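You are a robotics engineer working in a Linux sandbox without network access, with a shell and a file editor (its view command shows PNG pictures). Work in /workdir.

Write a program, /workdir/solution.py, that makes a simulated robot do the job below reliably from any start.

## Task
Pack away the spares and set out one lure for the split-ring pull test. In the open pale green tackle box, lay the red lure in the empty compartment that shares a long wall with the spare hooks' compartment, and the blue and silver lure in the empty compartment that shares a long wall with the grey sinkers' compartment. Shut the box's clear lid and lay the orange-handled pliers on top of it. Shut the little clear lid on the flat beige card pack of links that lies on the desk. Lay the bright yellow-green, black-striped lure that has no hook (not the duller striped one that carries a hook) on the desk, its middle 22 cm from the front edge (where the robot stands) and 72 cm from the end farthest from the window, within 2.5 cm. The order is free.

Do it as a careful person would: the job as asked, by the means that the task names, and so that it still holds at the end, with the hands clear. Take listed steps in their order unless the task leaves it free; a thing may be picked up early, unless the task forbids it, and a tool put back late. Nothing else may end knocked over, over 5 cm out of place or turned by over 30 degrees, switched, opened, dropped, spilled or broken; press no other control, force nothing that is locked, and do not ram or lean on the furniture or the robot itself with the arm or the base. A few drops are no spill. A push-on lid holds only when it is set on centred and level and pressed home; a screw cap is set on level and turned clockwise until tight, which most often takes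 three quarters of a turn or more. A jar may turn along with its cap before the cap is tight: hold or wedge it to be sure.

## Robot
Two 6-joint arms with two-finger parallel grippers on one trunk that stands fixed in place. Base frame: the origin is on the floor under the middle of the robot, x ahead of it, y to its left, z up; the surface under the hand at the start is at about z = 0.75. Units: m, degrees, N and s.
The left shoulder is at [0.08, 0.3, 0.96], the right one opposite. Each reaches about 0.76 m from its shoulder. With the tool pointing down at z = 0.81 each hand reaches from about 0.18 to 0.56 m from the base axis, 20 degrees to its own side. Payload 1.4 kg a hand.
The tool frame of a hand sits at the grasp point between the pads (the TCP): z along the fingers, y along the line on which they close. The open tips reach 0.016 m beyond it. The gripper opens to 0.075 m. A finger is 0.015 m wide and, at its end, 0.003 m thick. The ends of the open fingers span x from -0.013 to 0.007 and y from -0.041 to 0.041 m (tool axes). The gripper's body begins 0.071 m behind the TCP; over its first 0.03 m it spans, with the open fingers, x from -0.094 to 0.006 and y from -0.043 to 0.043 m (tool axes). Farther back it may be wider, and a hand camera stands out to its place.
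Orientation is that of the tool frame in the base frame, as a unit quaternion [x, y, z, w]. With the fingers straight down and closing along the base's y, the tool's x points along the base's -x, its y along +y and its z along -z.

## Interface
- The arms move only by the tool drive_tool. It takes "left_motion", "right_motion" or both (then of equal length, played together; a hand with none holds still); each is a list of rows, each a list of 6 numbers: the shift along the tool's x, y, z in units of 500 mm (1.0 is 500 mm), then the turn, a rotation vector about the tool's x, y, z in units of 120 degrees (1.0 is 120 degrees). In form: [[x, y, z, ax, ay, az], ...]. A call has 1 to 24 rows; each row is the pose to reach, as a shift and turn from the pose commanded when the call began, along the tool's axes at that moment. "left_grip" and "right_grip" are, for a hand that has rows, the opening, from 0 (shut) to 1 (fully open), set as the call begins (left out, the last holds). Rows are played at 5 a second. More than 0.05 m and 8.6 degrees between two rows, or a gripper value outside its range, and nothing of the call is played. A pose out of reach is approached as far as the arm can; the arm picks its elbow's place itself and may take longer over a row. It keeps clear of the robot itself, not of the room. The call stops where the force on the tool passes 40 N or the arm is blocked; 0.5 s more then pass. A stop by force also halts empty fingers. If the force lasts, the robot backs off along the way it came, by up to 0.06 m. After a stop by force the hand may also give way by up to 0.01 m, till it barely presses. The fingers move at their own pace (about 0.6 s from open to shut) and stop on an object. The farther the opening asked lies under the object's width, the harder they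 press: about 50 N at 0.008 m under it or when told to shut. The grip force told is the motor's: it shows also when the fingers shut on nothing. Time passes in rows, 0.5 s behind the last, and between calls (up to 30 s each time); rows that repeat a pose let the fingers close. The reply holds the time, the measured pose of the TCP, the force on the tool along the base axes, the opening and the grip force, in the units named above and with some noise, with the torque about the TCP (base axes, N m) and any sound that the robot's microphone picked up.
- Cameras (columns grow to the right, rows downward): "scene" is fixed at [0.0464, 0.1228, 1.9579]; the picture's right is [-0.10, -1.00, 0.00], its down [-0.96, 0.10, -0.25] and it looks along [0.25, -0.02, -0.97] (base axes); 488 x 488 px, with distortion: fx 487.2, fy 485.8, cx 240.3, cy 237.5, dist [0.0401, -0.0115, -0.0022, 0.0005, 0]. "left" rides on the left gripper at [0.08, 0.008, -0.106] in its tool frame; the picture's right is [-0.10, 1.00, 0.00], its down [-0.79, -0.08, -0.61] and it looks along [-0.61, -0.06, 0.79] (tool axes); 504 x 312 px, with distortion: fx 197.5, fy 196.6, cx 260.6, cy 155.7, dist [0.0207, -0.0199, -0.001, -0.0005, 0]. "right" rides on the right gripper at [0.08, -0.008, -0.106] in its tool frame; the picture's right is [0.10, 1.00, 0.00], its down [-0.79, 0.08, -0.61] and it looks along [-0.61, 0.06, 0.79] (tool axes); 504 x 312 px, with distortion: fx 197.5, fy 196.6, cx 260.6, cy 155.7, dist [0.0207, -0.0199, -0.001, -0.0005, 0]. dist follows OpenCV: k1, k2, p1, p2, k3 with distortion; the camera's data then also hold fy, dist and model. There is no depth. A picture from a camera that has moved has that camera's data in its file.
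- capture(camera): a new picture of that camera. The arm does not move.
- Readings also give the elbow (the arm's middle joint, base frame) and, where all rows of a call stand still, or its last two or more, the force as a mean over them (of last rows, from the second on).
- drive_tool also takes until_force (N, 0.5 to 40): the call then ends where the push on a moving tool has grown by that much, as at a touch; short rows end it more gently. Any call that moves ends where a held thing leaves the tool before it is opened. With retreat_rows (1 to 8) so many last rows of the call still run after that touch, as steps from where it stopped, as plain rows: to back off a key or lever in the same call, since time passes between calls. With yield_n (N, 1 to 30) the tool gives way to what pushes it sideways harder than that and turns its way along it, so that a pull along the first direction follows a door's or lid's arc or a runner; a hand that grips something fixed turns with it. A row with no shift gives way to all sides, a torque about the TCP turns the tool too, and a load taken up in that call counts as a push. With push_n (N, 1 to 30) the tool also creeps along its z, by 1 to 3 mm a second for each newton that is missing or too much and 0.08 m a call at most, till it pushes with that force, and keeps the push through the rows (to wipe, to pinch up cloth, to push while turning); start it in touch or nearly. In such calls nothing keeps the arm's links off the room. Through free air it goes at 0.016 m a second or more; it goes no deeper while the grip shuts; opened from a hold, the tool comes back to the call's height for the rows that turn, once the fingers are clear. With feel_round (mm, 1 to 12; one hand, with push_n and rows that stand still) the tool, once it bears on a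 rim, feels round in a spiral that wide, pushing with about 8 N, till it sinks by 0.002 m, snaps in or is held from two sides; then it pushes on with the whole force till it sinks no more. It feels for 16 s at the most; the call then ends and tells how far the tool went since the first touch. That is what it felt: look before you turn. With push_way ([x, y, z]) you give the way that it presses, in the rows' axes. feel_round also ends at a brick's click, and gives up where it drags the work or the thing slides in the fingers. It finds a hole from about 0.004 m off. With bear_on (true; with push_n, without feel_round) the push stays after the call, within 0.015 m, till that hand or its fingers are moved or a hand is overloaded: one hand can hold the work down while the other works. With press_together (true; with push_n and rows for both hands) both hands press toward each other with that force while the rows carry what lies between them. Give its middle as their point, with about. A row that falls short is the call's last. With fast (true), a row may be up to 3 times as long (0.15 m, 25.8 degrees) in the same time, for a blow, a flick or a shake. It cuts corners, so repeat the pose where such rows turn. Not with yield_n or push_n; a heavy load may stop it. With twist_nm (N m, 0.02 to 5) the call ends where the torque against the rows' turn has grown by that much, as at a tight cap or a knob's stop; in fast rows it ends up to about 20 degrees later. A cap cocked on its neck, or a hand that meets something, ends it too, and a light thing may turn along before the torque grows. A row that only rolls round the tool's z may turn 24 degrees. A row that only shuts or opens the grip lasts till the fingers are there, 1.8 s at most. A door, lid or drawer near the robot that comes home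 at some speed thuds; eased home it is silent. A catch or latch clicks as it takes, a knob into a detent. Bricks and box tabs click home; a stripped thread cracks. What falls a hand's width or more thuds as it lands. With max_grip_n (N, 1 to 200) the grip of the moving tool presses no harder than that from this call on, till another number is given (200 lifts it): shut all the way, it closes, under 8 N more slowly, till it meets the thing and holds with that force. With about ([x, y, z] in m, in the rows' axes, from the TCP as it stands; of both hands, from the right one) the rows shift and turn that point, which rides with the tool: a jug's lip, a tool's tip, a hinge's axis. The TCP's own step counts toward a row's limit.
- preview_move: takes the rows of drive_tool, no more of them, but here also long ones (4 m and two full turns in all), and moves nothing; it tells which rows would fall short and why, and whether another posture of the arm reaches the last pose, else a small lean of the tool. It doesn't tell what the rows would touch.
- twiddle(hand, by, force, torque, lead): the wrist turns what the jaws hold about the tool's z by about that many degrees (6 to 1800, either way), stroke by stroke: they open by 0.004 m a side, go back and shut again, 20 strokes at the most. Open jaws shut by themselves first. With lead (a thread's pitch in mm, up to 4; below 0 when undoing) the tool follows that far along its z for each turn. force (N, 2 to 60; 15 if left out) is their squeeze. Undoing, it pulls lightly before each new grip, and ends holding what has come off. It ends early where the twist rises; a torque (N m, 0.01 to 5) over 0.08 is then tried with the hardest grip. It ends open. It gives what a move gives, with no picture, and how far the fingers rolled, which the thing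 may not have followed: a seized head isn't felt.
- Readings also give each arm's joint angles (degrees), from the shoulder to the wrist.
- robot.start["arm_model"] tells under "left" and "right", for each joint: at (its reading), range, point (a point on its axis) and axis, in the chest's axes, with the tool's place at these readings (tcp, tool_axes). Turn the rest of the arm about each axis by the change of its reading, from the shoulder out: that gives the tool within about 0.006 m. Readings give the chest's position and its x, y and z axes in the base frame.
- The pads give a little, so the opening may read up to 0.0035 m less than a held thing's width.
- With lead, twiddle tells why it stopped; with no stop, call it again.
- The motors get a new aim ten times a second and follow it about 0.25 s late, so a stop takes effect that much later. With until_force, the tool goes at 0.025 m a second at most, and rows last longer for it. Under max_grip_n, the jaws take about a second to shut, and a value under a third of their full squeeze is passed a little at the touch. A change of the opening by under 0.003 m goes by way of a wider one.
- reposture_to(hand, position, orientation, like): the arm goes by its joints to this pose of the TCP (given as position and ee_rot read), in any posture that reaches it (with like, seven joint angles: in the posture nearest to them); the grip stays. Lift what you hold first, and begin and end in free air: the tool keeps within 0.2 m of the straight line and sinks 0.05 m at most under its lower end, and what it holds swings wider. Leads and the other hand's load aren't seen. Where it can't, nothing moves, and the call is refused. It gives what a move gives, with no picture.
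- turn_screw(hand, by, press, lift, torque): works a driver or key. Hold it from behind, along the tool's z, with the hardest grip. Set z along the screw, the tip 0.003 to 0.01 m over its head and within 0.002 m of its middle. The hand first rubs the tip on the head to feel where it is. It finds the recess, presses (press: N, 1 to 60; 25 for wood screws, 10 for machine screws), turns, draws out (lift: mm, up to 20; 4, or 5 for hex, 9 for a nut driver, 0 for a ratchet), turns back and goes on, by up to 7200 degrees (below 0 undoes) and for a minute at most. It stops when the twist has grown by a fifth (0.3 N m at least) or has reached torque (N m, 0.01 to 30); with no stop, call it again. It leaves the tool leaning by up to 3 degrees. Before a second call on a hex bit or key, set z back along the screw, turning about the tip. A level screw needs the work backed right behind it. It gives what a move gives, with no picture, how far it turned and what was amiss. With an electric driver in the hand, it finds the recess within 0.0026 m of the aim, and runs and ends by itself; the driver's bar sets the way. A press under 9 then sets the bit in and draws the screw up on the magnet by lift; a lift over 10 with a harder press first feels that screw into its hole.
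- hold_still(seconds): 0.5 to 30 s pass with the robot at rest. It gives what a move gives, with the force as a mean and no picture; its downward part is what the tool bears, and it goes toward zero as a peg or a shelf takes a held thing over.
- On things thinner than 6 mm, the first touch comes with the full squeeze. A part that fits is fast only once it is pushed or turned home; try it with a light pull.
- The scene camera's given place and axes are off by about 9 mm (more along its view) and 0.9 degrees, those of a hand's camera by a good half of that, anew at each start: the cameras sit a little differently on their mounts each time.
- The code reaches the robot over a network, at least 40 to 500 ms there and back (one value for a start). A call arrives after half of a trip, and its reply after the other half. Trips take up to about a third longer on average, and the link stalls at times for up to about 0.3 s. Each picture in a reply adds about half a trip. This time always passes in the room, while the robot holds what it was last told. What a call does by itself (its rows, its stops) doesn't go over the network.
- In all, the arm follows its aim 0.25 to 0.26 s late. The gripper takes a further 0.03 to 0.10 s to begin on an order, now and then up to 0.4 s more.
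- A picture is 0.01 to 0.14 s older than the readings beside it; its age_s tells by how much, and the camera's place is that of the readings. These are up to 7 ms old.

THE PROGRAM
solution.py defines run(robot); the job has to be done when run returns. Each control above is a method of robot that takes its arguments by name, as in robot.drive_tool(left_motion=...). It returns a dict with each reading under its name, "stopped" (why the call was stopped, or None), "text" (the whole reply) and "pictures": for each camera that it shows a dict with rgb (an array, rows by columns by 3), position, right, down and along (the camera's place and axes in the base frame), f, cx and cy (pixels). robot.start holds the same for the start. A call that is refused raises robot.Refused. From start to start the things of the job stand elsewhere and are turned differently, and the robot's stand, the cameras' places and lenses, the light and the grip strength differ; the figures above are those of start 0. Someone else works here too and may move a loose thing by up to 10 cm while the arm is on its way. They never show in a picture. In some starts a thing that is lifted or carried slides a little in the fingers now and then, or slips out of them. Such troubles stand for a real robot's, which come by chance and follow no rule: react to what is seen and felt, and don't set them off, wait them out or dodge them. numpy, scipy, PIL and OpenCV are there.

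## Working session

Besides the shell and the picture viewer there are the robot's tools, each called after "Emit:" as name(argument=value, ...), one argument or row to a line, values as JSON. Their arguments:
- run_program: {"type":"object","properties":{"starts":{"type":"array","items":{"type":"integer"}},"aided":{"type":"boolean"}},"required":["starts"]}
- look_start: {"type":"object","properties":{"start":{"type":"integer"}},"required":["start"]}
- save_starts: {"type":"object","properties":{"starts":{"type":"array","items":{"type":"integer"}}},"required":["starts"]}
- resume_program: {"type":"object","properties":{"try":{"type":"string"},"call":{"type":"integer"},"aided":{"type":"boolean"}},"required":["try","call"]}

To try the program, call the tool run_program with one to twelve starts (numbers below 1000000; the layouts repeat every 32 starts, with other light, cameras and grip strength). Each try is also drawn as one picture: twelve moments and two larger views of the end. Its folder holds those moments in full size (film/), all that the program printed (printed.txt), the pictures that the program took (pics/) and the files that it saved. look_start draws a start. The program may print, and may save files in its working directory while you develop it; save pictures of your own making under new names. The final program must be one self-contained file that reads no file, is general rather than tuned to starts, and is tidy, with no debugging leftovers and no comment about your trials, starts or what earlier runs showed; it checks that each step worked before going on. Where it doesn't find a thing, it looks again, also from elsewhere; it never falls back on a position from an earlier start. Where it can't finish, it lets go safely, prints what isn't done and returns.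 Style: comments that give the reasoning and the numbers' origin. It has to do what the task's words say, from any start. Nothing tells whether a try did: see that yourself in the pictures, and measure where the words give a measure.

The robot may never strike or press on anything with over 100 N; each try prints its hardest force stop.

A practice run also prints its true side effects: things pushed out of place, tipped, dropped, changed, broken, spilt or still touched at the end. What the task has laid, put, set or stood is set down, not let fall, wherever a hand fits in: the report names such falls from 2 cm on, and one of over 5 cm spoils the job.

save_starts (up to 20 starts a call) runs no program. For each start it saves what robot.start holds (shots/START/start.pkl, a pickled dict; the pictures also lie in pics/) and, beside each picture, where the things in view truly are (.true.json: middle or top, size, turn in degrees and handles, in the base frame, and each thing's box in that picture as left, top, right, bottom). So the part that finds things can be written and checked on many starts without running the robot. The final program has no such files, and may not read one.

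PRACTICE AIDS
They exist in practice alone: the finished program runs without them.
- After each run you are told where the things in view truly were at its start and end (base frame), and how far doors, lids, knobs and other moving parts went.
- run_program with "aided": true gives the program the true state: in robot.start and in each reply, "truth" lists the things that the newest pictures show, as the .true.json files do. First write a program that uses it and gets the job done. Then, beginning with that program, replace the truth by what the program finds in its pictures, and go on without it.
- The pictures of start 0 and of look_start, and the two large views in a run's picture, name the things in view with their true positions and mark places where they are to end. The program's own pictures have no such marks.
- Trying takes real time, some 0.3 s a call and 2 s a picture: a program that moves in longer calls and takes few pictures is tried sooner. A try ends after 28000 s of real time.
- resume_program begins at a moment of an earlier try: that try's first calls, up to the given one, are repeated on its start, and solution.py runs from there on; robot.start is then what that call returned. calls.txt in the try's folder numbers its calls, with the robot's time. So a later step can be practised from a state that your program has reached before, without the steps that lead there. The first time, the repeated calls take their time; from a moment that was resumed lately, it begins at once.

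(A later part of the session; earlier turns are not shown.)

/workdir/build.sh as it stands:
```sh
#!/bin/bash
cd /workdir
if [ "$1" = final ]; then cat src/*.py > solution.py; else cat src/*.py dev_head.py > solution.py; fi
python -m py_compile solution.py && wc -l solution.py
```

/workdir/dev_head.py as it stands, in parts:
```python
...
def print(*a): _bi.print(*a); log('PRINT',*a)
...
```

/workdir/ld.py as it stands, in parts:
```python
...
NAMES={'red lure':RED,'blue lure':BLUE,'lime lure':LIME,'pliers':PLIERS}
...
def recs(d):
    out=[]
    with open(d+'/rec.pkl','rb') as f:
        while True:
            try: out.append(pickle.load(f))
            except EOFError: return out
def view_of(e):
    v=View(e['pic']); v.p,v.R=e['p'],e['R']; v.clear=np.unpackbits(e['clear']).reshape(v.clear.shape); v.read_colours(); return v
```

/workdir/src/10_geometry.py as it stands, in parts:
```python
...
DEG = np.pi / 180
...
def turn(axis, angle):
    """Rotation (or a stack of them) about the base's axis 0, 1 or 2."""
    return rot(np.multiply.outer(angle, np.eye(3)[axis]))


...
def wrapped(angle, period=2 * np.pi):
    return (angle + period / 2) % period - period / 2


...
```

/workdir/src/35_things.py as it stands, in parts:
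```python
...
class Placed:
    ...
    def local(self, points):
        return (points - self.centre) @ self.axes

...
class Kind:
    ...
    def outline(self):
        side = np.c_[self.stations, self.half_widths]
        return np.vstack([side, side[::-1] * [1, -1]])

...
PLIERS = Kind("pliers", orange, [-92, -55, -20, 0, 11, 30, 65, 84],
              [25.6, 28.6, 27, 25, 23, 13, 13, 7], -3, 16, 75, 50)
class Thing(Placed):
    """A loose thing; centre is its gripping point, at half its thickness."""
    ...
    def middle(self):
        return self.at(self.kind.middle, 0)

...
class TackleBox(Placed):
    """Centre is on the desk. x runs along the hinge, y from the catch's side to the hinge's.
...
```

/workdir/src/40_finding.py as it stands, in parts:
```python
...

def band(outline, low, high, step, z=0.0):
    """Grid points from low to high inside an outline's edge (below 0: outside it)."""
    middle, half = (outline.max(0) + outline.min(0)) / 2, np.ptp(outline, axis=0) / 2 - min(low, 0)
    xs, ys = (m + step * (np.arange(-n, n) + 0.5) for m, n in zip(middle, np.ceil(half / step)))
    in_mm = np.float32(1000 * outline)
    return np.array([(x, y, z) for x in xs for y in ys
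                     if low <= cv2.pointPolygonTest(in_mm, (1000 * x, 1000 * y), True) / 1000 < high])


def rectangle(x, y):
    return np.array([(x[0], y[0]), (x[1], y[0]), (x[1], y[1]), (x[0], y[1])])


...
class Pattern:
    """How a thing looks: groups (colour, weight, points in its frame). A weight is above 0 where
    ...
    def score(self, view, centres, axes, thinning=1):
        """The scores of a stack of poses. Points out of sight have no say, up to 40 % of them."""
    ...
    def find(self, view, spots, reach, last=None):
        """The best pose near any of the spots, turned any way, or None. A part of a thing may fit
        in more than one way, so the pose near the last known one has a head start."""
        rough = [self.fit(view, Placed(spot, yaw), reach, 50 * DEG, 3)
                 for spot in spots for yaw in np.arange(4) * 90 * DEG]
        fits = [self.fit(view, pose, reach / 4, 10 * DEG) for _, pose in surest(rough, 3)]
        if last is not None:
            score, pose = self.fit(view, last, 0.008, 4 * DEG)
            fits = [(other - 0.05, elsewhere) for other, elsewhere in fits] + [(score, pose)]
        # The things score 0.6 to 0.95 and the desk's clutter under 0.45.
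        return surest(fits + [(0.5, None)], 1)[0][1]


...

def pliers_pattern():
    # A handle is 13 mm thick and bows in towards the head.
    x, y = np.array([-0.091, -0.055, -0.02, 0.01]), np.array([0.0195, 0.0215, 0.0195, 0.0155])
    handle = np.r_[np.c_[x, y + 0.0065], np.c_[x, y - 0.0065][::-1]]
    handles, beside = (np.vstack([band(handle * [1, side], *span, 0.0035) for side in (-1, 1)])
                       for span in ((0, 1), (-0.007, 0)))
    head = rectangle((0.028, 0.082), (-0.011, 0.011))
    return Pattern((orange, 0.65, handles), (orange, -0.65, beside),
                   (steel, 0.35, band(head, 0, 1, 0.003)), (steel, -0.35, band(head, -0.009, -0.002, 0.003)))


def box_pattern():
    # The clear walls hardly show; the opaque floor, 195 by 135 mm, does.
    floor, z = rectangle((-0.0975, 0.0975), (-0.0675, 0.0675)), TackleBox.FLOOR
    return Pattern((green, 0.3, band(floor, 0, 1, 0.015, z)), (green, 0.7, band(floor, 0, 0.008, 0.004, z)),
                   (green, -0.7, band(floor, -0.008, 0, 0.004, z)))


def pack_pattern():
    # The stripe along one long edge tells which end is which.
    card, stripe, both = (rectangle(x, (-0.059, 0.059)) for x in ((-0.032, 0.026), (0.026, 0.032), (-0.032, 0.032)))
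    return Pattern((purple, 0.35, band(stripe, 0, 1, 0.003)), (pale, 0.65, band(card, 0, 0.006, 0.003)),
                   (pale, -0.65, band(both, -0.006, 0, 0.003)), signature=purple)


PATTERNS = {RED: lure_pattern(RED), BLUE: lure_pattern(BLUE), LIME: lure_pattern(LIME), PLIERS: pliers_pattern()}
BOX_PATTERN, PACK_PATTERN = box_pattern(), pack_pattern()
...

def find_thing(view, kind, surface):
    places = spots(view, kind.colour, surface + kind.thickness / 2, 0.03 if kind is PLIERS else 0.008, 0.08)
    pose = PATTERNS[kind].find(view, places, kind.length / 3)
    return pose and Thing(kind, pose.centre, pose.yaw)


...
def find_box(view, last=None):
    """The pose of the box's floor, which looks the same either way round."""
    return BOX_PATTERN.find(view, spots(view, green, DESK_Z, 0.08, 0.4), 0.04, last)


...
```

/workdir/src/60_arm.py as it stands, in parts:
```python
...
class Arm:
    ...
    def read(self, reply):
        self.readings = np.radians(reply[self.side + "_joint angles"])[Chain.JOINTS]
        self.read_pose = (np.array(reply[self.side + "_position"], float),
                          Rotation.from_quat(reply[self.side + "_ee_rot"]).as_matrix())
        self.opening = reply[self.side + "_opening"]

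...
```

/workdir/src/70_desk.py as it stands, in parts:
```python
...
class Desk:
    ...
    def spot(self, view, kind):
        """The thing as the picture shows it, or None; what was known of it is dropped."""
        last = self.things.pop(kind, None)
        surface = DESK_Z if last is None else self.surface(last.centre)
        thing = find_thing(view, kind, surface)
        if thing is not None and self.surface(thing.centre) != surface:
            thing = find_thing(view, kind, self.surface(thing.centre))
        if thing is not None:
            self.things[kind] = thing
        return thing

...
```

View /workdir/v/a.png

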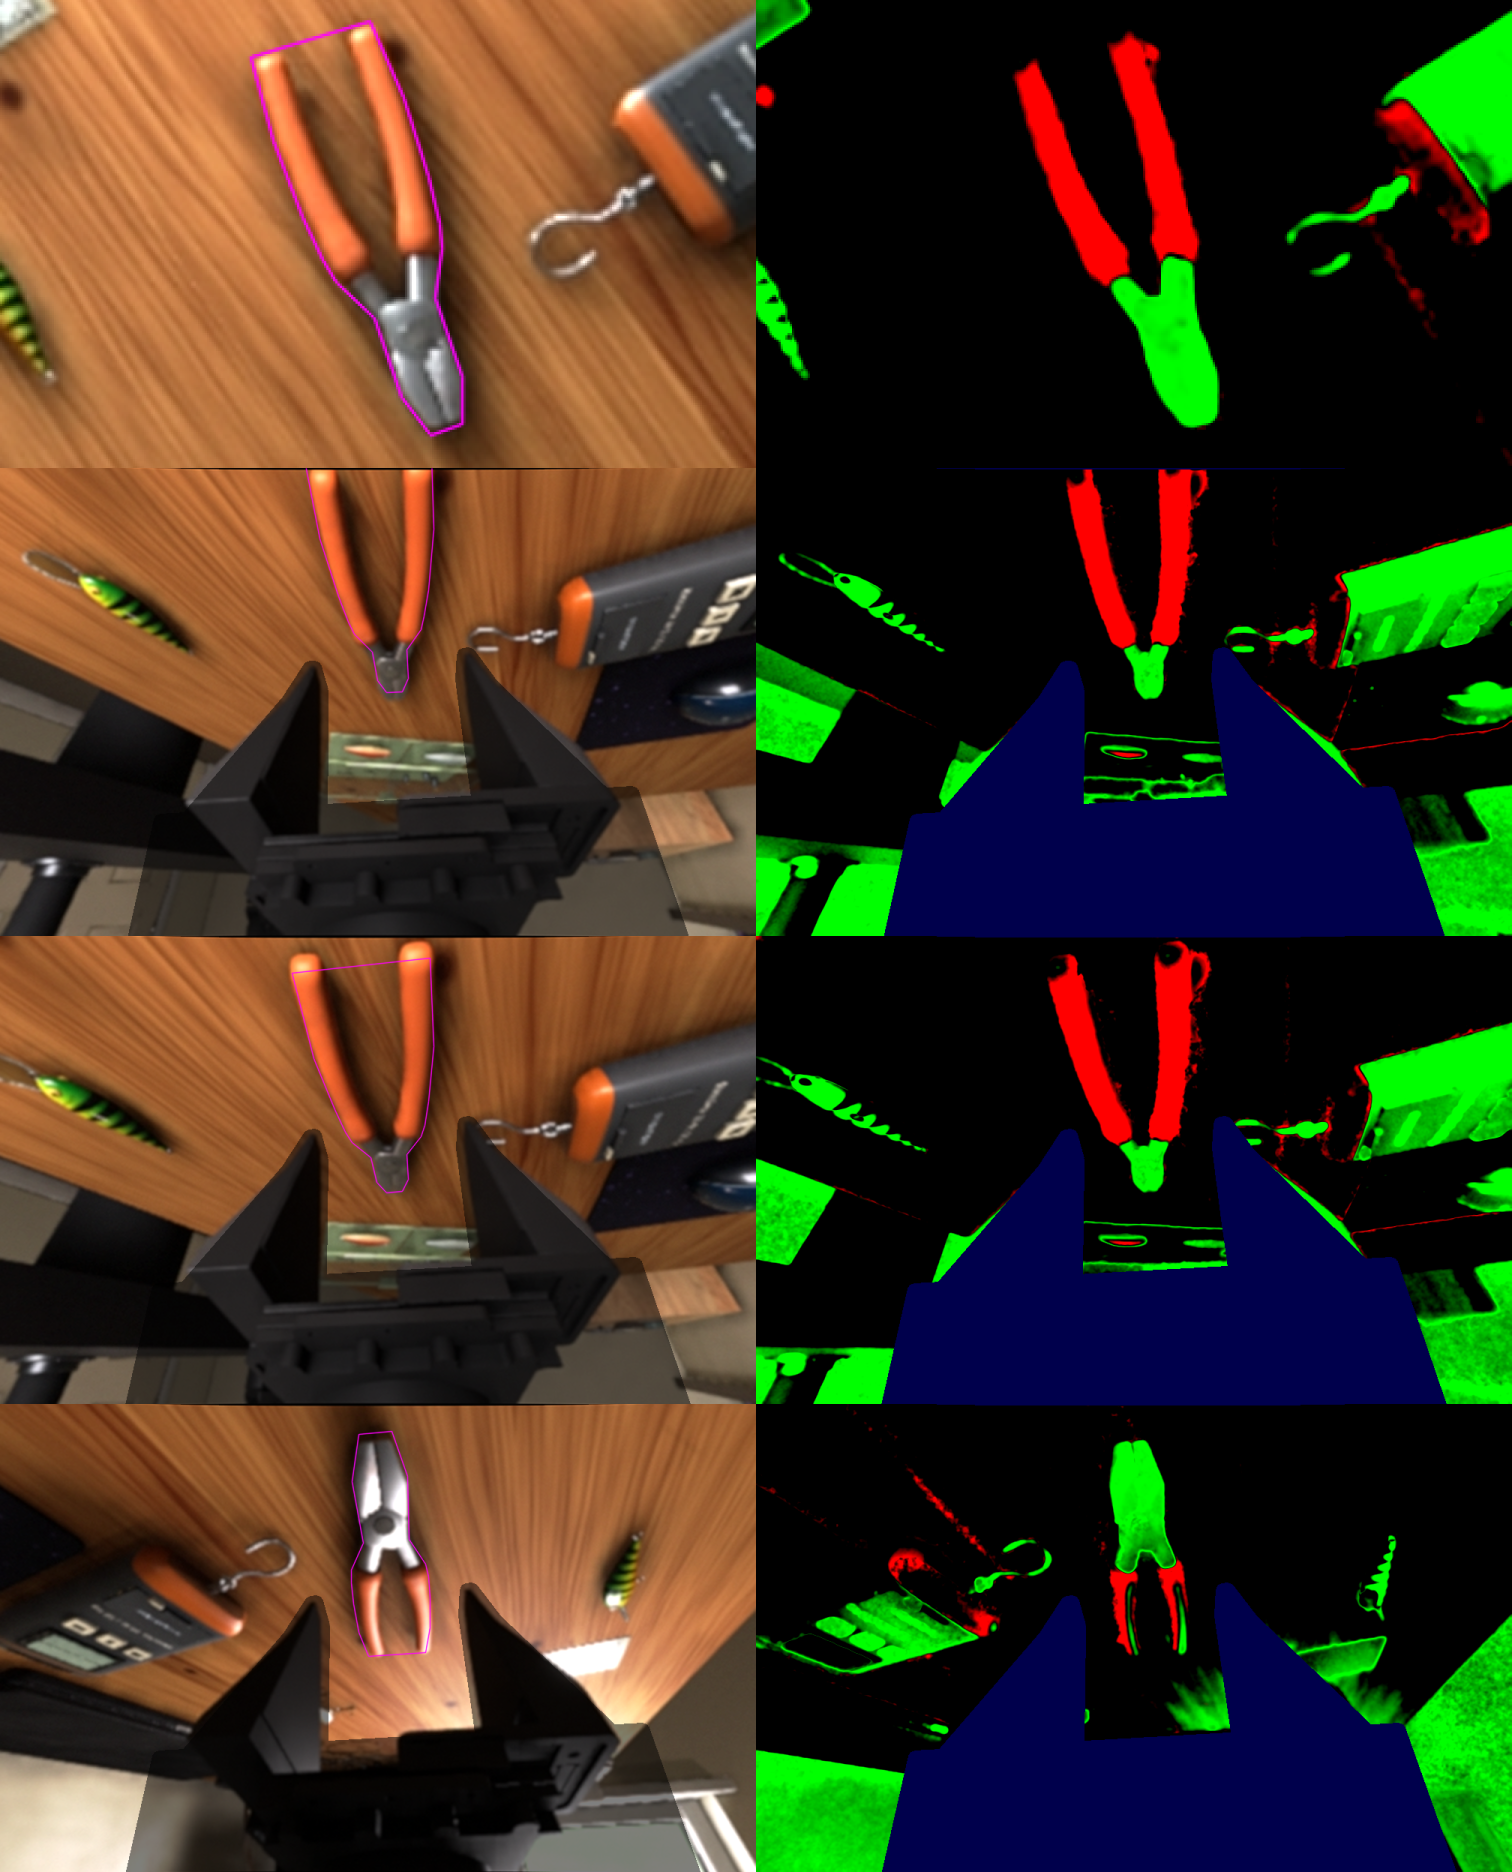

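```bash
cd /workdir && python - <<'EOF'
p='src/40_finding.py'; s=open(p).read()
def rep(a,b,new):
    global s
    i=s.index(a); j=s.index(b,i); s=s[:i]+new+s[j:]
rep("def band(","def rectangle(",'''def band(outline, low, high, step, z=0.0):
    """Grid points from low to high inside an outline's edge (below 0: outside it). The grid is set
    askew, so that the points along a straight edge lie at all distances from it."""
    count = np.ceil((np.linalg.norm(outline, axis=1).max() - min(low, 0)) / step)
    grid = np.stack(np.meshgrid(*[step * (np.arange(-count, count) + 0.5)] * 2), -1).reshape(-1, 2)
    in_mm = np.float32(1000 * outline)
    return np.array([(x, y, z) for x, y in grid @ turn(2, 0.4)[:2, :2]
                     if low <= cv2.pointPolygonTest(in_mm, (1000 * x, 1000 * y), True) / 1000 < high])


''')
rep("def pliers_pattern():","def box_pattern():",'''def pliers_pattern():
    # The outline less the gap between the handles, which are 13 mm thick. The line where their
    # orange gives way to steel, at x = 11 mm, tells best where the pliers lie lengthwise.
    gap = np.array([(-92, 13), (-55, 15), (-20, 13), (10, 9), (26, 1)]) / 1000
    shape = np.vstack([PLIERS.outline(), gap * [1, -1], gap[::-1]])
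    inside = band(shape, 0, 1, 0.003)
    before, after = (inside[np.abs(inside[:, 0] - x) < 0.008] for x in (0.003, 0.019))
    return Pattern((foreign, 0.75, inside), (foreign, -0.75, band(shape, -0.008, 0, 0.004)),
                   (orange, 0.125, before), (steel, 0.125, after), signature=orange)


''')
rep("def box_pattern():","def pack_pattern():",'''def box_pattern():
    # The clear walls hardly show; the opaque floor, 195 by 135 mm, does.
    floor, z = rectangle((-0.0975, 0.0975), (-0.0675, 0.0675)), TackleBox.FLOOR
    return Pattern((green, 0.3, band(floor, 0, 1, 0.015, z)), (green, 0.7, band(floor, 0, 0.008, 0.003, z)),
                   (green, -0.25, band(floor, -0.004, 0, 0.003, z)),
                   (green, -0.45, band(floor, -0.009, -0.004, 0.003, z)))


''')
s=s.replace('''def find_thing(view, kind, surface):''','''def find_thing(view, kind, surface, last=None):''').replace("PATTERNS[kind].find(view, places, kind.length / 3)","PATTERNS[kind].find(view, places, kind.length / 3, last)")
open(p,'w').write(s)
p='src/70_desk.py'; s=open(p).read()
s=s.replace('''        thing = find_thing(view, kind, surface)
''','''        if last is not None:
            last = Thing(kind, np.r_[last.centre[:2], surface + kind.thickness / 2], last.yaw)
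        thing = find_thing(view, kind, surface, last)
''')
open(p,'w').write(s)
EOF
cat > t14.py <<'EOF'
exec(open('ld.py').read())
d=sys.argv[1]; what=sys.argv[2]
for e in recs(d):
    if not e['truth']: continue
    T={t['name']:t for t in e['truth']}; out='%3d %5s'%(e['call'],e['side']); t0=time.time(); v=None
    if what=='box':
        if 'tackle box' not in T: continue
        v=view_of(e); t=T['tackle box']; bx=find_box(v)
        if bx: out+=' |box %.2f %4.1f %4.1f %.1f'%(BOX_PATTERN.score(v,bx.centre[None],bx.axes[None])[0],*(1000*(bx.centre-t['centre'])[:2]),wrapped(bx.yaw-t['yaw']*DEG,np.pi)/DEG)
    for n in ([] if what=='box' else NAMES if what=='all' else [what]):
        if n not in T: continue
        v=v or view_of(e); t=T[n]; th=find_thing(v,NAMES[n],t['foot_top_z'][0] if t['centre'][2]>0.79 else 0.75)
        dd=th and th.local(np.array(t['centre']))-[th.kind.middle,0,0]
        out+=' |%s %.2f %3.0f %3.0f %4.0f'%(n[:4],PATTERNS[th.kind].score(v,th.centre[None],th.axes[None])[0],*(1000*(th.middle()-t['centre'])[:2]),(th.yaw/DEG-t['yaw']+180)%360-180) if th else ' |no '+n+' z%.3f'%t['centre'][2]
    if v: print(out,'%.1fs'%(time.time()-t0))
EOF
export OMP_NUM_THREADS=1; (python t14.py runs/009_start1 box > v/1.txt; python t14.py runs/009_start1 pliers >> v/1.txt) & (python t14.py runs/008_start0 box > v/2.txt; python t14.py runs/008_start0 pliers >> v/2.txt); wait; paste v/1.txt v/2.txt | column -t -s$'\t'
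```

```text
bash: column: command not found
```

```bash
cd /workdir && pr -m -t -w 120 v/1.txt v/2.txt
```

```text
  5 scene |box 0.73 12.5 -9.7 -0.3 0.9s			      5 scene |box 0.91 -5.5 -2.7 0.4 0.9s
  7  left |box 0.84  6.5 -1.1 -0.4 0.7s			      7	 left 0.2s
  9  left 0.2s						      9	 left 0.2s
 11  left 0.2s						     11	 left 0.2s
 13  left |box 0.85  0.8 -1.6 -0.6 0.7s			     13	 left |box 0.88 -11.7  1.1 -0.0 0.8s
 16 right |box 0.87  1.3 -2.8 -0.5 0.8s			     16 right |box 0.91 -10.6 -0.2 0.5 0.5s
 18 right 0.5s						     18 right |box 0.64	 5.9  0.8 0.5 0.5s
 20 right 0.5s						     20 right |box 0.84 -6.7  1.0 -0.1 0.5s
 22 right |box 0.88 -2.0 -2.3 -0.8 0.7s			     22 right |box 0.92 -6.7  3.3 0.4 0.5s
 24 scene |box 0.78 -1.1 -3.3 -0.9 0.9s			     24 right |box 0.91 -8.6  3.4 0.3 0.5s
 26 right |box 0.91 -1.4 -3.5 -0.6 0.6s			     28 right |box 0.81 -10.3  1.9 0.7 0.5s
 28 right 0.2s						     30 right |box 0.75 -0.2  2.0 -0.2 0.6s
 31  left |box 0.71 -0.8  1.6 -0.5 0.6s			     32 right |box 0.81 -3.9  2.4 -1.3 0.7s
 33  left |box 0.71 -1.8  3.3 -0.6 0.6s			     34 right |box 0.85 -5.0  2.4 -0.7 0.5s
 40  left |box 0.86 -5.4 -2.2 -0.8 0.8s			     36 right |box 0.87 -6.3  2.3 -0.8 0.4s
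 46  left |box 0.88 -5.7 -2.1 -1.8 0.7s			     40 right |box 0.93 -8.5  2.3 -0.3 0.5s
 50 right 0.5s						     43 right 0.1s
 52 right 0.2s						     45 right 0.1s
 59 right |box 0.75 -1.6 -4.2 -2.0 0.4s			     49 right 0.1s
 61 right |box 0.70 -0.8 -4.1 -2.8 0.5s			     51 right 0.1s
 67 right |box 0.81 -0.9 -5.1 -1.9 0.5s			     53 right |box 0.76 -10.4  3.2 -0.3 0.4s
 69 scene |box 0.76 -2.8 -4.4 -1.5 0.8s			     57 right |box 0.73 -10.8  4.2 -0.4 0.7s
 73 right |box 0.74  0.6 -1.4 0.3 0.5s			     60 right |box 0.72 -10.6  4.5 0.0 0.8s
 80 scene |box 0.73 -2.0 -4.3 -1.6 0.7s			     62 right |box 0.53 -8.5 -2.3 0.5 0.4s
 83  left |box 0.58  3.1  2.6 -0.8 0.5s			     64 right 0.3s
 85  left |box 0.60  3.9  4.4 0.5 0.7s			     68 right 0.2s
 89  left 0.2s						     70 right 0.4s
 91  left 0.2s						     72 right |box 0.70 -9.7  1.4 -0.4 0.3s
 98  left |box 0.66 -0.3 -3.5 -0.6 0.7s			     76 right |box 0.60 -115.0 -147.3 -33.5 0.6s
104  left |box 0.72 -0.5 -2.8 -0.5 0.4s			     79 right |box 0.74 -8.8  2.7 -0.3 0.4s
106  left 0.1s						     81 right |box 0.78 -9.4  0.6 -0.7 0.6s
110  left 0.1s						     85 right |box 0.87 -8.4  4.4 0.8 0.6s
116  left 0.1s						     87 right |box 0.84 -6.5  4.6 0.7 0.6s
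118  left 0.1s						     89 right |box 0.74 -9.8  4.2 0.4 0.5s
126  left 0.1s						     91 right |box 0.73 -7.0  4.7 -0.1 0.5s
132  left 0.2s						     93 right |box 0.63 -8.8  5.6 -1.0 0.4s
134 scene |box 0.65 -3.0 -3.5 -1.3 0.6s			     95 right |box 0.63 -8.6  4.6 -0.8 0.4s
  5 scene |plie 0.80  23  -8	1 1.0s			     97 right |box 0.63 -7.4  5.0 0.0 0.7s
  7  left |plie 0.68  14  -9	1 0.8s			     99 right |box 0.62 -8.9  4.6 -0.9 0.7s
  9  left |plie 0.75  14  -4	1 0.6s			    101 right |box 0.63 -7.1  5.5 -0.0 0.6s
 11  left |plie 0.79  12  -6	0 0.5s			    103 right |box 0.62 -8.1  5.4 -1.0 0.4s
 13  left |plie 0.78  12  -5	1 0.5s			    107 right |box 0.81 -8.2  3.1 0.8 0.6s
 16 right |no pliers z0.758 0.5s			    111	 left |box 0.72 -6.3  2.6 0.2 0.4s
 18 right |no pliers z0.758 0.5s			    113	 left |box 0.65 -5.7  3.4 0.6 0.3s
 20 right |no pliers z0.758 0.4s			    117	 left 0.3s
 22 right |plie 0.60  10  -6   -0 0.6s			    119	 left |box 0.69 -7.1  1.8 1.8 0.4s
 24 scene |plie 0.78   9  -7	0 0.6s			    121	 left |box 0.56 -7.2  0.9 0.1 0.4s
 26 right |no pliers z0.758 0.4s			    125	 left |box 0.56 -9.9 -10.7 -0.4 0.4s
 28 right |no pliers z0.758 0.5s			    128	 left |box 0.62 -7.6  0.9 0.0 0.4s
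 31  left |no pliers z0.758 0.6s			    130	 left 0.1s
 33  left |no pliers z0.758 0.5s			    133	 left 0.2s
 40  left |no pliers z0.758 0.6s			    135	 left 0.2s
 46  left |plie 0.68  10  -8	0 0.6s			    137	 left 0.1s
 50 right |no pliers z0.758 0.4s			    139	 left 0.1s
 52 right |no pliers z0.758 0.4s			    141	 left 0.1s
 59 right |no pliers z0.758 0.4s			    143	 left 0.1s
 61 right |no pliers z0.758 0.4s			    145	 left 0.1s
 67 right |no pliers z0.758 0.4s			    147	 left 0.1s
 69 scene |plie 0.78   9  -7   -0 0.6s			    149	 left 0.1s
 73 right |plie 0.62  10  -6   -1 0.5s			    151	 left 0.1s
 80 scene |plie 0.78  10  -6   -0 0.6s			    155	 left 0.1s
 83  left |plie 0.80   8  -8   -1 0.6s			    157	 left 0.1s
 85  left |plie 0.79   8  -8   -1 0.6s			    159	 left 0.1s
 89  left |plie 0.70   9  -5   -0 0.5s			    163	 left 0.1s
 91  left |plie 0.71   9  -6   -1 0.6s			    165	 left 0.1s
 98  left |plie 0.82  -3 -12   -0 0.7s			    167	 left 0.1s
104  left |plie 0.61  -4 -11   -1 0.9s			    171	 left 0.1s
106  left |no pliers z0.797 0.2s			    174	 left 0.1s
110  left |no pliers z0.797 0.1s			    176 scene |box 0.71 -7.6  2.2 0.8 0.6s
116  left |no pliers z0.797 0.1s			      5 scene |plie 0.71  -9 -12   -0 0.6s
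118  left |no pliers z0.797 0.1s			      7	 left |plie 0.62  -8  -8   -0 0.5s
126  left |no pliers z0.797 0.4s			      9	 left |no pliers z0.758 0.7s
132  left |no pliers z0.797 0.4s			     11	 left |no pliers z0.758 0.6s
134 scene |plie 0.67  -7  -8   -2 0.6s			     13	 left |plie 0.74 -15  -8    1 0.5s
							     16 right |plie 0.61 -13  -6   -3 0.5s
							     18 right |no pliers z0.758 0.5s
							     20 right |no pliers z0.758 0.6s
							     22 right |plie 0.74 -10  -4   -1 0.5s
							     24 right |no pliers z0.758 0.6s
							     28 right |no pliers z0.758 0.5s
							     30 right |no pliers z0.758 0.4s
							     32 right |no pliers z0.758 0.5s
							     34 right |no pliers z0.758 0.5s
							     36 right |no pliers z0.758 0.6s
							     40 right |no pliers z0.758 0.8s
							     43 right |plie 0.55 -11  -5   -2 0.6s
							     45 right |plie 0.53 -11  -5   -2 0.5s
							     49 right |no pliers z0.758 0.5s
							     51 right |plie 0.62 -11  -5   -1 0.4s
							     53 right |no pliers z0.758 0.6s
							     57 right |no pliers z0.758 0.5s
							     60 right |no pliers z0.758 0.5s
							     62 right |no pliers z0.758 0.1s
							     64 right |no pliers z0.758 0.1s
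							     68 right |no pliers z0.758 0.1s
							     70 right |no pliers z0.758 0.1s
							     72 right |no pliers z0.758 0.1s
							     76 right |no pliers z0.758 0.1s
							     79 right |no pliers z0.758 0.4s
							     81 right |no pliers z0.758 0.5s
							     85 right |plie 0.60 -12  -5   -5 0.5s
							     87 right |plie 0.53 -13  -5   -4 0.5s
							     89 right |no pliers z0.758 0.5s
							     91 right |no pliers z0.758 0.6s
							     93 right |no pliers z0.758 0.5s
							     95 right |no pliers z0.758 0.8s
							     97 right |no pliers z0.758 0.8s
							     99 right |no pliers z0.758 0.8s
							    101 right |no pliers z0.758 0.8s
							    103 right |no pliers z0.758 0.5s
							    107 right |plie 0.62 -12  -6   -6 0.6s
							    111	 left |plie 0.81 -10  -6   -0 0.5s
							    113	 left |plie 0.78  -9  -6   -0 0.6s
							    117	 left |plie 0.70  -7  -3    0 0.6s
							    119	 left |plie 0.77  -2  -6   -0 0.6s
							    121	 left |plie 0.74 -16  -8    1 0.5s
							    125	 left |plie 0.62 -14 -13    0 0.8s
							    128	 left |plie 0.57 -15  -7    0 0.6s
							    130	 left |no pliers z0.797 0.1s
							    133	 left |no pliers z0.797 0.1s
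							    135	 left |no pliers z0.797 0.1s
							    137	 left |no pliers z0.797 0.1s
							    139	 left |no pliers z0.797 0.1s
							    141	 left |no pliers z0.797 0.1s
							    143	 left |no pliers z0.797 0.1s
							    145	 left |no pliers z0.797 0.1s
							    147	 left |no pliers z0.797 0.2s
							    149	 left |no pliers z0.797 0.2s
							    151	 left |no pliers z0.797 0.1s
							    155	 left |no pliers z0.797 0.1s
							    157	 left |no pliers z0.797 0.1s
							    159	 left |no pliers z0.797 0.1s
							    163	 left |no pliers z0.797 0.1s
							    165	 left |no pliers z0.797 0.1s
							    167	 left |no pliers z0.797 0.1s
							    171	 left |no pliers z0.797 0.1s
							    174	 left |no pliers z0.797 0.1s
							    176 scene |plie 0.63 -17   1    0 0.6s
```

```bash
cd /workdir && ./build.sh
```

```text
2062 solution.py
```

Emit:
run_program(
  starts=[2,7,14,18],
  aided=true,
)

```text
start 2: the program ran to its end; ended at 543 s after 142 calls; force stops 0; side effects: none; picture: runs/010_start2/film.png
truly, at the start (base frame, m): red lure middle [0.354, -0.008, 0.756], turned -7.0 degrees; back left tackle box compartment top [0.484, -0.142, 0.753], turned -101.0 degrees; blue lure middle [0.396, -0.447, 0.756], turned 150.0 degrees; back right tackle box compartment top [0.465, -0.238, 0.753], turned -101.0 degrees; tackle box lid middle [0.518, -0.199, 0.858], turned to 95.0 degrees (shut 0.0, open 115.0); link pack lid middle [0.46, 0.247, 0.782], turned to 100.0 degrees (shut 0.0, open 170.0); pliers middle [0.523, 0.043, 0.758], turned -93.0 degrees; tackle box middle [0.44, -0.183, 0.768], turned -101.0 degrees; lime lure middle [0.376, 0.149, 0.756], turned -90.0 degrees; desk front top [0.435, 0.02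, 0.75], turned -90.0 degrees; large sinker middle [0.38, -0.244, 0.765], turned -101.0 degrees; middle sinker middle [0.407, -0.227, 0.764], turned -101.0 degrees; small link pack middle [0.45, 0.25, 0.754], turned -90.0 degrees; tackle box catch middle [0.515, -0.198, 0.931], turned to -0.0 degrees (shut 0.0, open 30.0); small sinker middle [0.392, -0.199, 0.762], turned -101.0 degrees; treble hook middle [0.42, -0.143, 0.76], turned -121.0 degrees
truly, at the end (base frame, m): red lure middle [0.492, -0.144, 0.759], turned 78.0 degrees; back left tackle box compartment top [0.483, -0.142, 0.753], turned -102.0 degrees; blue lure middle [0.473, -0.248, 0.759], turned -74.0 degrees; back right tackle box compartment top [0.464, -0.238, 0.753], turned -102.0 degrees; tackle box lid middle [0.44, -0.183, 0.788], turned to -0.0 degrees (shut 0.0, open 115.0); link pack lid middle [0.492, 0.246, 0.76], turned to -0.0 degrees (shut 0.0, open 170.0); pliers middle [0.523, 0.043, 0.758], turned -93.0 degrees; tackle box middle [0.439, -0.183, 0.768], turned -102.0 degrees; lime lure middle [0.376, 0.149, 0.756], turned -90.0 degrees; desk front top [0.435, 0.02, 0.75], turned -90.0 degrees; laptop charger middle [0.375, 0.84, 0.8], turned -90.0 degrees
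truly, parts that move: tackle box lid turns from 0 (shut) to 115 (open) degrees: 95 at the start, -0 to 115 on the way, -0 at the end; link pack lid turns from 0 (shut) to 170 (open) degrees: 100 at the start, -0 to 100 on the way, -0 at the end; tackle box catch turns from 0 (shut) to 30 (open) degrees: -0 at the start, -0 to 5.1 on the way, -0 at the end; scale hook turns from -100 (shut) to 100 (open) degrees: -0.1 at the start, -0.1 to -0.1 on the way, -0.1 at the end; battery lid turns from 0 (shut) to 120 (open) degrees: -0 at the start, -0 to -0 on the way, -0 at the end; scale power button slides from 0 (shut) to 2 (open) mm: -0 at the start, -0 to -0 on the way, -0 at the end; scale unit button slides from 0 (shut) to 2 (open) mm: -0 at the start, -0 to -0 on the way, -0 at the end; scale zero button slides from 0 (shut) to 2 (open) mm: -0 at the start, -0 to -0 on the way, -0 at the end
Trouble: the pliers is not where it was.
Trouble: the pliers is not where it was.
Trouble: the pliers is not where it was.
Trouble: the pliers is not where it was.
Trouble: the pliers is not where it was.
Trouble: no hand can bring the yellow-green lure to its place.
Trouble: no hand can bring the yellow-green lure to its place.
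Trouble: no hand can bring the yellow-green lure to its place.
Trouble: no hand can bring the yellow-green lure to its place.
Trouble: no hand can bring the yellow-green lure to its place.
Not done: lay the pliers on its lid.
Not done: set out the yellow-green lure.

start 7: the program ran to its end; ended at 342 s after 127 calls; force stops 0; side effects: none; picture: runs/010_start7/film.png
truly, at the start (base frame, m): red lure middle [0.396, 0.092, 0.756], turned 57.0 degrees; back left tackle box compartment top [0.513, -0.092, 0.753], turned -111.0 degrees; blue lure middle [0.453, -0.332, 0.756], turned 3.0 degrees; back right tackle box compartment top [0.478, -0.184, 0.753], turned -111.0 degrees; tackle box lid middle [0.537, -0.154, 0.858], turned to 95.0 degrees (shut 0.0, open 115.0); link pack lid middle [0.51, 0.297, 0.782], turned to 100.0 degrees (shut 0.0, open 170.0); pliers middle [0.554, 0.096, 0.758], turned 50.0 degrees; tackle box middle [0.463, -0.126, 0.768], turned -111.0 degrees; lime lure middle [0.44, 0.187, 0.756], turned -90.0 degrees; desk front top [0.485, 0.07, 0.75], turned -90.0 degrees; small link pack middle [0.5, 0.3, 0.754], turned -90.0 degrees; large sinker middle [0.394, -0.176, 0.765], turned -111.0 degrees; middle sinker middle [0.423, -0.164, 0.764], turned -111.0 degrees; tackle box catch middle [0.535, -0.153, 0.931], turned to -0.0 degrees (shut 0.0, open 30.0); small sinker middle [0.413, -0.133, 0.762], turned -111.0 degrees; treble hook middle [0.45, -0.083, 0.76], turned -131.0 degrees
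truly, at the end (base frame, m): red lure middle [0.523, -0.093, 0.759], turned 72.0 degrees; back left tackle box compartment top [0.514, -0.093, 0.753], turned -110.0 degrees; blue lure middle [0.493, -0.187, 0.759], turned 79.0 degrees; back right tackle box compartment top [0.48, -0.185, 0.753], turned -110.0 degrees; tackle box lid middle [0.464, -0.127, 0.788], turned to -0.0 degrees (shut 0.0, open 115.0); link pack lid middle [0.542, 0.297, 0.76], turned to -0.0 degrees (shut 0.0, open 170.0); pliers middle [0.453, -0.118, 0.797], turned -80.0 degrees; tackle box middle [0.464, -0.127, 0.768], turned -110.0 degrees; lime lure middle [0.578, 0.165, 0.756], turned 90.0 degrees; desk front top [0.485, 0.07, 0.75], turned -90.0 degrees; laptop charger middle [0.425, 0.89, 0.8], turned -90.0 degrees
truly, parts that move: tackle box lid turns from 0 (shut) to 115 (open) degrees: 95 at the start, -0 to 95 on the way, -0 at the end; link pack lid turns from 0 (shut) to 170 (open) degrees: 100 at the start, -0 to 100 on the way, -0 at the end; tackle box catch turns from 0 (shut) to 30 (open) degrees: -0 at the start, -0 to 4.9 on the way, -0 at the end; scale hook turns from -100 (shut) to 100 (open) degrees: -0.1 at the start, -0.1 to -0.1 on the way, -0.1 at the end; battery lid turns from 0 (shut) to 120 (open) degrees: -0 at the start, -0 to -0 on the way, -0 at the end; scale unit button slides from 0 (shut) to 2 (open) mm: -0 at the start, -0 to -0 on the way, -0 at the end; scale zero button slides from 0 (shut) to 2 (open) mm: -0 at the start, -0 to -0 on the way, -0 at the end; scale power button slides from 0 (shut) to 2 (open) mm: -0 at the start, -0 to -0 on the way, -0 at the end

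start 14: the program ran to its end; ended at 341 s after 122 calls; force stops 0; side effects: none; picture: runs/010_start14/film.png
truly, at the start (base frame, m): red lure middle [0.383, 0.07, 0.756], turned 0.0 degrees; back left tackle box compartment top [0.47, -0.109, 0.753], turned -118.0 degrees; blue lure middle [0.388, -0.324, 0.756], turned -148.0 degrees; back right tackle box compartment top [0.424, -0.195, 0.753], turned -118.0 degrees; tackle box lid middle [0.486, -0.173, 0.858], turned to 95.0 degrees (shut 0.0, open 115.0); link pack lid middle [0.46, 0.297, 0.782], turned to 100.0 degrees (shut 0.0, open 170.0); pliers middle [0.531, 0.109, 0.758], turned -87.0 degrees; tackle box middle [0.416, -0.136, 0.768], turned -118.0 degrees; lime lure middle [0.38, 0.186, 0.756], turned -90.0 degrees; desk front top [0.435, 0.07, 0.75], turned -90.0 degrees; small link pack middle [0.45, 0.3, 0.754], turned -90.0 degrees; large sinker middle [0.341, -0.177, 0.765], turned -118.0 degrees; middle sinker middle [0.372, -0.168, 0.764], turned -118.0 degrees; small sinker middle [0.366, -0.137, 0.762], turned -118.0 degrees; tackle box catch middle [0.484, -0.171, 0.931], turned to -0.0 degrees (shut 0.0, open 30.0); treble hook middle [0.408, -0.092, 0.76], turned -138.0 degrees
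truly, at the end (base frame, m): red lure middle [0.474, -0.108, 0.759], turned 61.0 degrees; back left tackle box compartment top [0.47, -0.107, 0.753], turned -118.0 degrees; blue lure middle [0.428, -0.198, 0.759], turned -114.0 degrees; back right tackle box compartment top [0.424, -0.194, 0.753], turned -118.0 degrees; tackle box lid middle [0.416, -0.134, 0.788], turned to -0.0 degrees (shut 0.0, open 115.0); link pack lid middle [0.492, 0.297, 0.76], turned to -0.0 degrees (shut 0.0, open 170.0); pliers middle [0.406, -0.12, 0.797], turned -99.0 degrees; tackle box middle [0.416, -0.134, 0.768], turned -118.0 degrees; lime lure middle [0.526, 0.168, 0.756], turned 91.0 degrees; desk front top [0.435, 0.07, 0.75], turned -90.0 degrees
truly, parts that move: tackle box lid turns from 0 (shut) to 115 (open) degrees: 95 at the start, -0 to 115 on the way, -0 at the end; link pack lid turns from 0 (shut) to 170 (open) degrees: 100 at the start, -0 to 100 on the way, -0 at the end; tackle box catch turns from 0 (shut) to 30 (open) degrees: -0 at the start, -0 to 4.9 on the way, -0 at the end; scale hook turns from -100 (shut) to 100 (open) degrees: -0.1 at the start, -0.1 to -0.1 on the way, -0.1 at the end; battery lid turns from 0 (shut) to 120 (open) degrees: -0 at the start, -0 to -0 on the way, -0 at the end; scale power button slides from 0 (shut) to 2 (open) mm: -0 at the start, -0 to -0 on the way, -0 at the end; scale zero button slides from 0 (shut) to 2 (open) mm: -0 at the start, -0 to -0 on the way, -0 at the end; scale unit button slides from 0 (shut) to 2 (open) mm: -0 at the start, -0 to -0 on the way, -0 at the end

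start 18: the program ran to its end; ended at 360 s after 134 calls; force stops 0; side effects: none; picture: runs/010_start18/film.png
truly, at the start (base frame, m): red lure middle [0.416, 0.027, 0.756], turned -24.0 degrees; back left tackle box compartment top [0.532, -0.105, 0.753], turned -84.0 degrees; blue lure middle [0.469, -0.408, 0.756], turned -1.0 degrees; back right tackle box compartment top [0.542, -0.203, 0.753], turned -84.0 degrees; tackle box lid middle [0.581, -0.149, 0.858], turned to 95.0 degrees (shut 0.0, open 115.0); link pack lid middle [0.51, 0.297, 0.782], turned to 100.0 degrees (shut 0.0, open 170.0); pliers middle [0.609, 0.101, 0.758], turned 65.0 degrees; tackle box middle [0.502, -0.157, 0.768], turned -84.0 degrees; lime lure middle [0.454, 0.179, 0.756], turned -90.0 degrees; desk front top [0.485, 0.07, 0.75], turned -90.0 degrees; large sinker middle [0.462, -0.233, 0.765], turned -84.0 degrees; small link pack middle [0.5, 0.3, 0.754], turned -90.0 degrees; middle sinker middle [0.483, -0.209, 0.764], turned -84.0 degrees; small sinker middle [0.461, -0.186, 0.762], turned -84.0 degrees; treble hook middle [0.471, -0.125, 0.76], turned -104.0 degrees; tackle box catch middle [0.578, -0.15, 0.931], turned to -0.0 degrees (shut 0.0, open 30.0)
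truly, at the end (base frame, m): red lure middle [0.545, -0.098, 0.759], turned -96.0 degrees; back left tackle box compartment top [0.535, -0.105, 0.753], turned -85.0 degrees; blue lure middle [0.552, -0.202, 0.759], turned -85.0 degrees; back right tackle box compartment top [0.543, -0.203, 0.753], turned -85.0 degrees; tackle box lid middle [0.505, -0.157, 0.788], turned to -0.0 degrees (shut 0.0, open 115.0); link pack lid middle [0.541, 0.296, 0.76], turned to -0.0 degrees (shut 0.0, open 170.0); pliers middle [0.493, -0.149, 0.797], turned -114.0 degrees; tackle box middle [0.504, -0.157, 0.768], turned -85.0 degrees; lime lure middle [0.565, 0.171, 0.756], turned -90.0 degrees; desk front top [0.485, 0.07, 0.75], turned -90.0 degrees; laptop charger middle [0.425, 0.89, 0.8], turned -90.0 degrees
truly, parts that move: tackle box lid turns from 0 (shut) to 115 (open) degrees: 95 at the start, -0 to 115 on the way, -0 at the end; link pack lid turns from 0 (shut) to 170 (open) degrees: 100 at the start, -0 to 100 on the way, -0 at the end; tackle box catch turns from 0 (shut) to 30 (open) degrees: -0 at the start, -0 to -0 on the way, -0 at the end; scale hook turns from -100 (shut) to 100 (open) degrees: -0.1 at the start, -0.1 to -0.1 on the way, -0.1 at the end; battery lid turns from 0 (shut) to 120 (open) degrees: -0 at the start, -0 to -0 on the way, -0 at the end; scale power button slides from 0 (shut) to 2 (open) mm: -0 at the start, -0 to -0 on the way, -0 at the end; link pack catch turns from 0 (shut) to 30 (open) degrees: -0 at the start, -0 to -0 on the way, -0 at the end; scale unit button slides from 0 (shut) to 2 (open) mm: -0 at the start, -0 to -0 on the way, -0 at the end
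Trouble: the lid is not where it was.
```

```bash
cd /workdir && grep -n -A45 "===== lay_pliers" runs/010_start2/log.txt | cut -c1-170 | head -70; grep -A22 "===== set_out" runs/010_start2/log.txt | cut -c1-170 | head -30; head -45 runs/010_start2/log.txt | grep -E "spot|box|pack|calib" | cut -c1-170
```

```text
134: 391 c80  t221  ===== lay_pliers
135- 392 c80  t221    best_grasp 0.62 ('right', '(75.0)', '-0.4', '(25.7 -2.8)', '(0.0)')
136- 392 c80  t221  plan_move pliers right None
137- 403 c82  t232    travel right (520.7 2.7 824.4) miss (-2.2 2.4 -3.7) (0.7 0.4 0.5) o 74.3
138- 406 c83  t232  look right True (0.4 -1.8 -0.5) (-0.5 -0.0 0.2) at (523.2 -0.1 827.6)
139- 407 c83  t232    spot pliers (527.2 41.5 758.0) (266.1) -truth (4.2 -1.5 0.0) (-0.9) 0.51
140- 411 c84  t236    glide right (524.0 21.1 794.4) miss (-2.2 1.8 -3.3) (0.1 0.3 -0.3) F [-4.7, -2.8, 1.1] o 74.3
141- 414 c85  t236  look right True (0.7 -3.1 -1.0) (-0.2 0.0 0.0) at (526.4 19.0 797.2)
142- 415 c85  t236    spot pliers None None
143- 415 c85  t236  PRINT Trouble: the pliers is not where it was.
144- 415 c85  t236  == recover
145- 419 c86  t240    glide right (521.6 6.8 824.4) miss (-0.2 -0.5 9.4) (0.6 -0.4 -0.1) F [6.9, 4.9, -0.9] o 74.3
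146- 426 c88  t246    travel right (200.0 -580.0 1000.0) miss (-6.0 2.8 1.2) (-0.2 0.2 -0.7) o 74.3
147- 428 c89  t246  glance
148- 428 c89  t246    pack ('(447.0 246.9 750.0)', '(89.8)', '0.73') -truth (-3.0 -3.1) (-0.2)
149- 429 c89  t246    box ('(433.1 -187.3 750.0)', '(257.7)', '(0.0)', '0.84') -truth (-5.9 -4.3) (-0.3) -0.0
150- 429 c89  t246    spot yellow-green lure (374.4 146.3 756.5) (268.6) -truth (-1.6 -2.7 0.5) (-1.4) 0.84
151- 430 c89  t246    spot pliers (526.6 37.0 758.0) (265.9) -truth (3.6 -6.0 0.0) (-1.1) 0.76
152- 431 c89  t246    best_grasp 0.62 ('right', '(75.0)', '-0.9', '(25.8 -2.6)', '(0.0)')
153- 431 c89  t246  plan_move pliers right None
154- 440 c91  t257    travel right (521.0 2.2 824.3) miss (-1.2 1.7 -4.4) (0.2 0.5 0.4) o 74.3
155- 443 c92  t257  look right True (0.2 -0.2 -0.2) (-0.3 -0.0 0.2) at (522.3 0.4 828.5)
156- 443 c92  t257    spot pliers (526.9 41.2 758.0) (266.3) -truth (3.9 -1.8 0.0) (-0.7) 0.54
157- 446 c93  t261    glide right (523.9 20.7 794.3) miss (-1.3 2.8 -1.7) (-0.0 0.2 0.1) F [-5.6, -3.7, 0.4] o 74.3
158- 449 c94  t261  look right True (0.6 -2.3 -0.5) (-0.1 -0.0 0.1) at (525.3 17.7 795.8)
159- 450 c94  t261    spot pliers None None
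160- 450 c94  t261  PRINT Trouble: the pliers is not where it was.
161- 450 c94  t261  == recover
162- 453 c95  t265    glide right (521.6 6.3 824.3) miss (1.0 1.3 12.7) (0.8 -0.8 0.1) F [10.7, 6.8, -0.6] o 74.3
163- 459 c97  t271    travel right (200.0 -580.0 1000.0) miss (-5.0 3.3 3.0) (-0.2 0.1 -0.8) o 74.3
164- 461 c98  t271  glance
165- 461 c98  t271    pack ('(447.0 247.1 750.0)', '(89.8)', '0.73') -truth (-3.0 -2.9) (-0.2)
166- 462 c98  t271    box ('(433.1 -187.5 750.0)', '(257.6)', '(0.5)', '0.84') -truth (-5.9 -4.5) (-0.4) -0.0
167- 462 c98  t271    spot yellow-green lure (374.1 146.8 756.5) (268.7) -truth (-1.9 -2.2 0.5) (-1.3) 0.84
168- 463 c98  t271    spot pliers (526.8 37.4 758.0) (266.1) -truth (3.8 -5.6 0.0) (-0.9) 0.76
169- 465 c98  t271    best_grasp 0.63 ('right', '(75.0)', '-0.3', '(25.9 -2.8)', '(0.0)')
170- 465 c98  t271  plan_move pliers right None
171- 473 c100 t282    travel right (521.2 2.5 824.4) miss (-2.3 3.3 0.1) (0.4 0.2 0.4) o 74.3
172- 476 c101 t282  look right True (0.1 0.1 -0.2) (-0.1 -0.0 0.1) at (523.5 -0.8 824.2)
173- 477 c101 t282    spot pliers None None
174- 477 c101 t282  PRINT Trouble: the pliers is not where it was.
175- 477 c101 t282  == recover
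176- 485 c103 t290    travel right (200.0 -580.0 1000.0) miss (-3.1 0.4 2.3) (-0.3 -0.2 -0.4) o 74.3
177- 487 c104 t290  glance
178- 487 c104 t290    pack ('(447.0 247.1 750.0)', '(89.8)', '0.73') -truth (-3.0 -2.9) (-0.2)
179- 488 c104 t290    box ('(433.1 -187.4 750.0)', '(257.6)', '(0.5)', '0.84') -truth (-5.9 -4.4) (-0.4) -0.0
 585 c130 t360  ===== set_out_lure
 589 c130 t360    best_grasp 9.46 ('left', '(46.0)', '-0.7', '(-15.0 1.1)', '(0.0)')
 595 c131 t368    travel left (200.0 580.0 1000.0) miss (-2.9 -1.7 1.1) (-0.2 0.1 0.2) o 0.0
 597 c132 t368  glance
 598 c132 t368    pack ('(451.0 247.5 750.0)', '(89.0)', '0.76') -truth (-5.0 -2.5) (0.0)
 598 c132 t368    box ('(432.7 -186.5 750.0)', '(257.7)', '(0.5)', '0.85') -truth (-6.3 -3.5) (-0.3) -0.0
 599 c132 t368    spot yellow-green lure (372.8 147.2 756.5) (268.8) -truth (-3.2 -1.8 0.5) (-1.2) 0.84
 599 c132 t368    spot pliers (525.8 38.3 758.0) (266.2) -truth (2.8 -4.7 0.0) (-0.8) 0.76
 601 c132 t368    best_grasp 0.00 ('left', '(46.0)', '0.1', '(0.1 -0.1)', '(0.0)')
 605 c132 t368    best_grasp 9.54 ('left', '(46.0)', '0.7', '(21.2 1.6)', '(0.0)')
 607 c132 t368    best_grasp 0.00 ('left', '(46.0)', '0.1', '(0.4 -0.1)', '(0.0)')
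 611 c132 t368    best_grasp 9.47 ('left', '(46.0)', '-0.7', '(-15.0 0.7)', '(0.0)')
 613 c132 t368    best_grasp 0.00 ('left', '(46.0)', '0.3', '(-0.2 -0.1)', '(0.0)')
 617 c132 t368    best_grasp 9.48 ('left', '(46.0)', '-0.1', '(-14.8 0.9)', '(0.0)')
 618 c132 t368    best_grasp 0.00 ('left', '(46.0)', '0.5', '(0.2 0.0)', '(0.0)')
 621 c132 t368    best_grasp 10.02 ('left', '(46.0)', '-0.4', '(-6.5 -0.4)', '(0.0)')
 623 c132 t368    best_grasp 0.00 ('left', '(46.0)', '0.4', '(0.4 -0.0)', '(0.0)')
 627 c132 t368    best_grasp 9.45 ('left', '(46.0)', '1.0', '(20.9 -0.2)', '(0.0)')
 629 c132 t368    best_grasp 0.00 ('left', '(46.0)', '0.5', '(-0.1 0.1)', '(0.0)')
 633 c132 t368    best_grasp 9.52 ('left', '(46.0)', '-0.3', '(-15.7 1.3)', '(0.0)')
 635 c132 t368    best_grasp 0.00 ('left', '(46.0)', '0.7', '(0.0 -0.1)', '(0.0)')
 639 c132 t368    best_grasp 9.75 ('left', '(46.0)', '-0.3', '(-9.8 0.8)', '(0.0)')
 641 c132 t368    best_grasp 0.02 ('left', '(46.0)', '-0.6', '(-3.3 0.0)', '(0.0)')
  97 c23  t62   calibrated scene (-6.4 -3.3 -12.0) (-0.8 0.4 -0.0)
 100 c24  t62     pack ('(446.7 246.9 750.0)', '(90.2)', '0.73') -truth (-3.3 -3.1) (0.2)
 100 c24  t62     spot red lure (350.4 -9.4 755.5) (-8.3) -truth (-3.6 -1.4 -0.5) (-1.3) 0.93
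 101 c24  t62     spot blue and silver lure (391.6 -449.0 755.5) (150.0) -truth (-4.4 -2.0 -0.5) (0.0) 0.50
 101 c24  t62     spot yellow-green lure (374.7 146.6 756.5) (268.6) -truth (-1.3 -2.4 0.5) (-1.4) 0.83
 101 c24  t62     spot pliers (527.5 38.6 758.0) (266.6) -truth (4.5 -4.4 0.0) (-0.4) 0.76
 113 c26  t68     box ('(436.5 -185.8 750.0)', '(258.3)', '(96.0)', '0.87') -truth (-3.5 -2.8) (-0.7) 95.0
 129 c29  t78     box ('(441.9 -186.1 750.0)', '(257.5)', '(93.0)', '0.75') -truth (1.9 -3.1) (-1.5) 95.0
 130 c29  t78   ===== pack_red_lure
```

```bash
cd /workdir && sed -i 's/    m=np.uint8(255\*np.dstack(\[v.paint(col),v.paint(steel if what==.pliers. else col),v.paint(col)\*0+0.3\*(v.clear==0)\]))/    m=np.uint8(255*np.dstack([v.paint(col),0.7*v.paint(foreign),v.paint(col)*0+0.3*(v.clear==0)]))/' ov.py && python ov.py runs/010_start2 pliers 83 85 89 && cp v/a.png v/b.png && python ov.py runs/010_start2 blue 24
```

```text
83 [0.527 0.041 0.758] 266.16366930862165 [0.505]
89 [0.527 0.037 0.758] 265.93443575297357 [0.76]
24 [ 0.392 -0.449  0.755] 150.0266664194583 [0.5]
```

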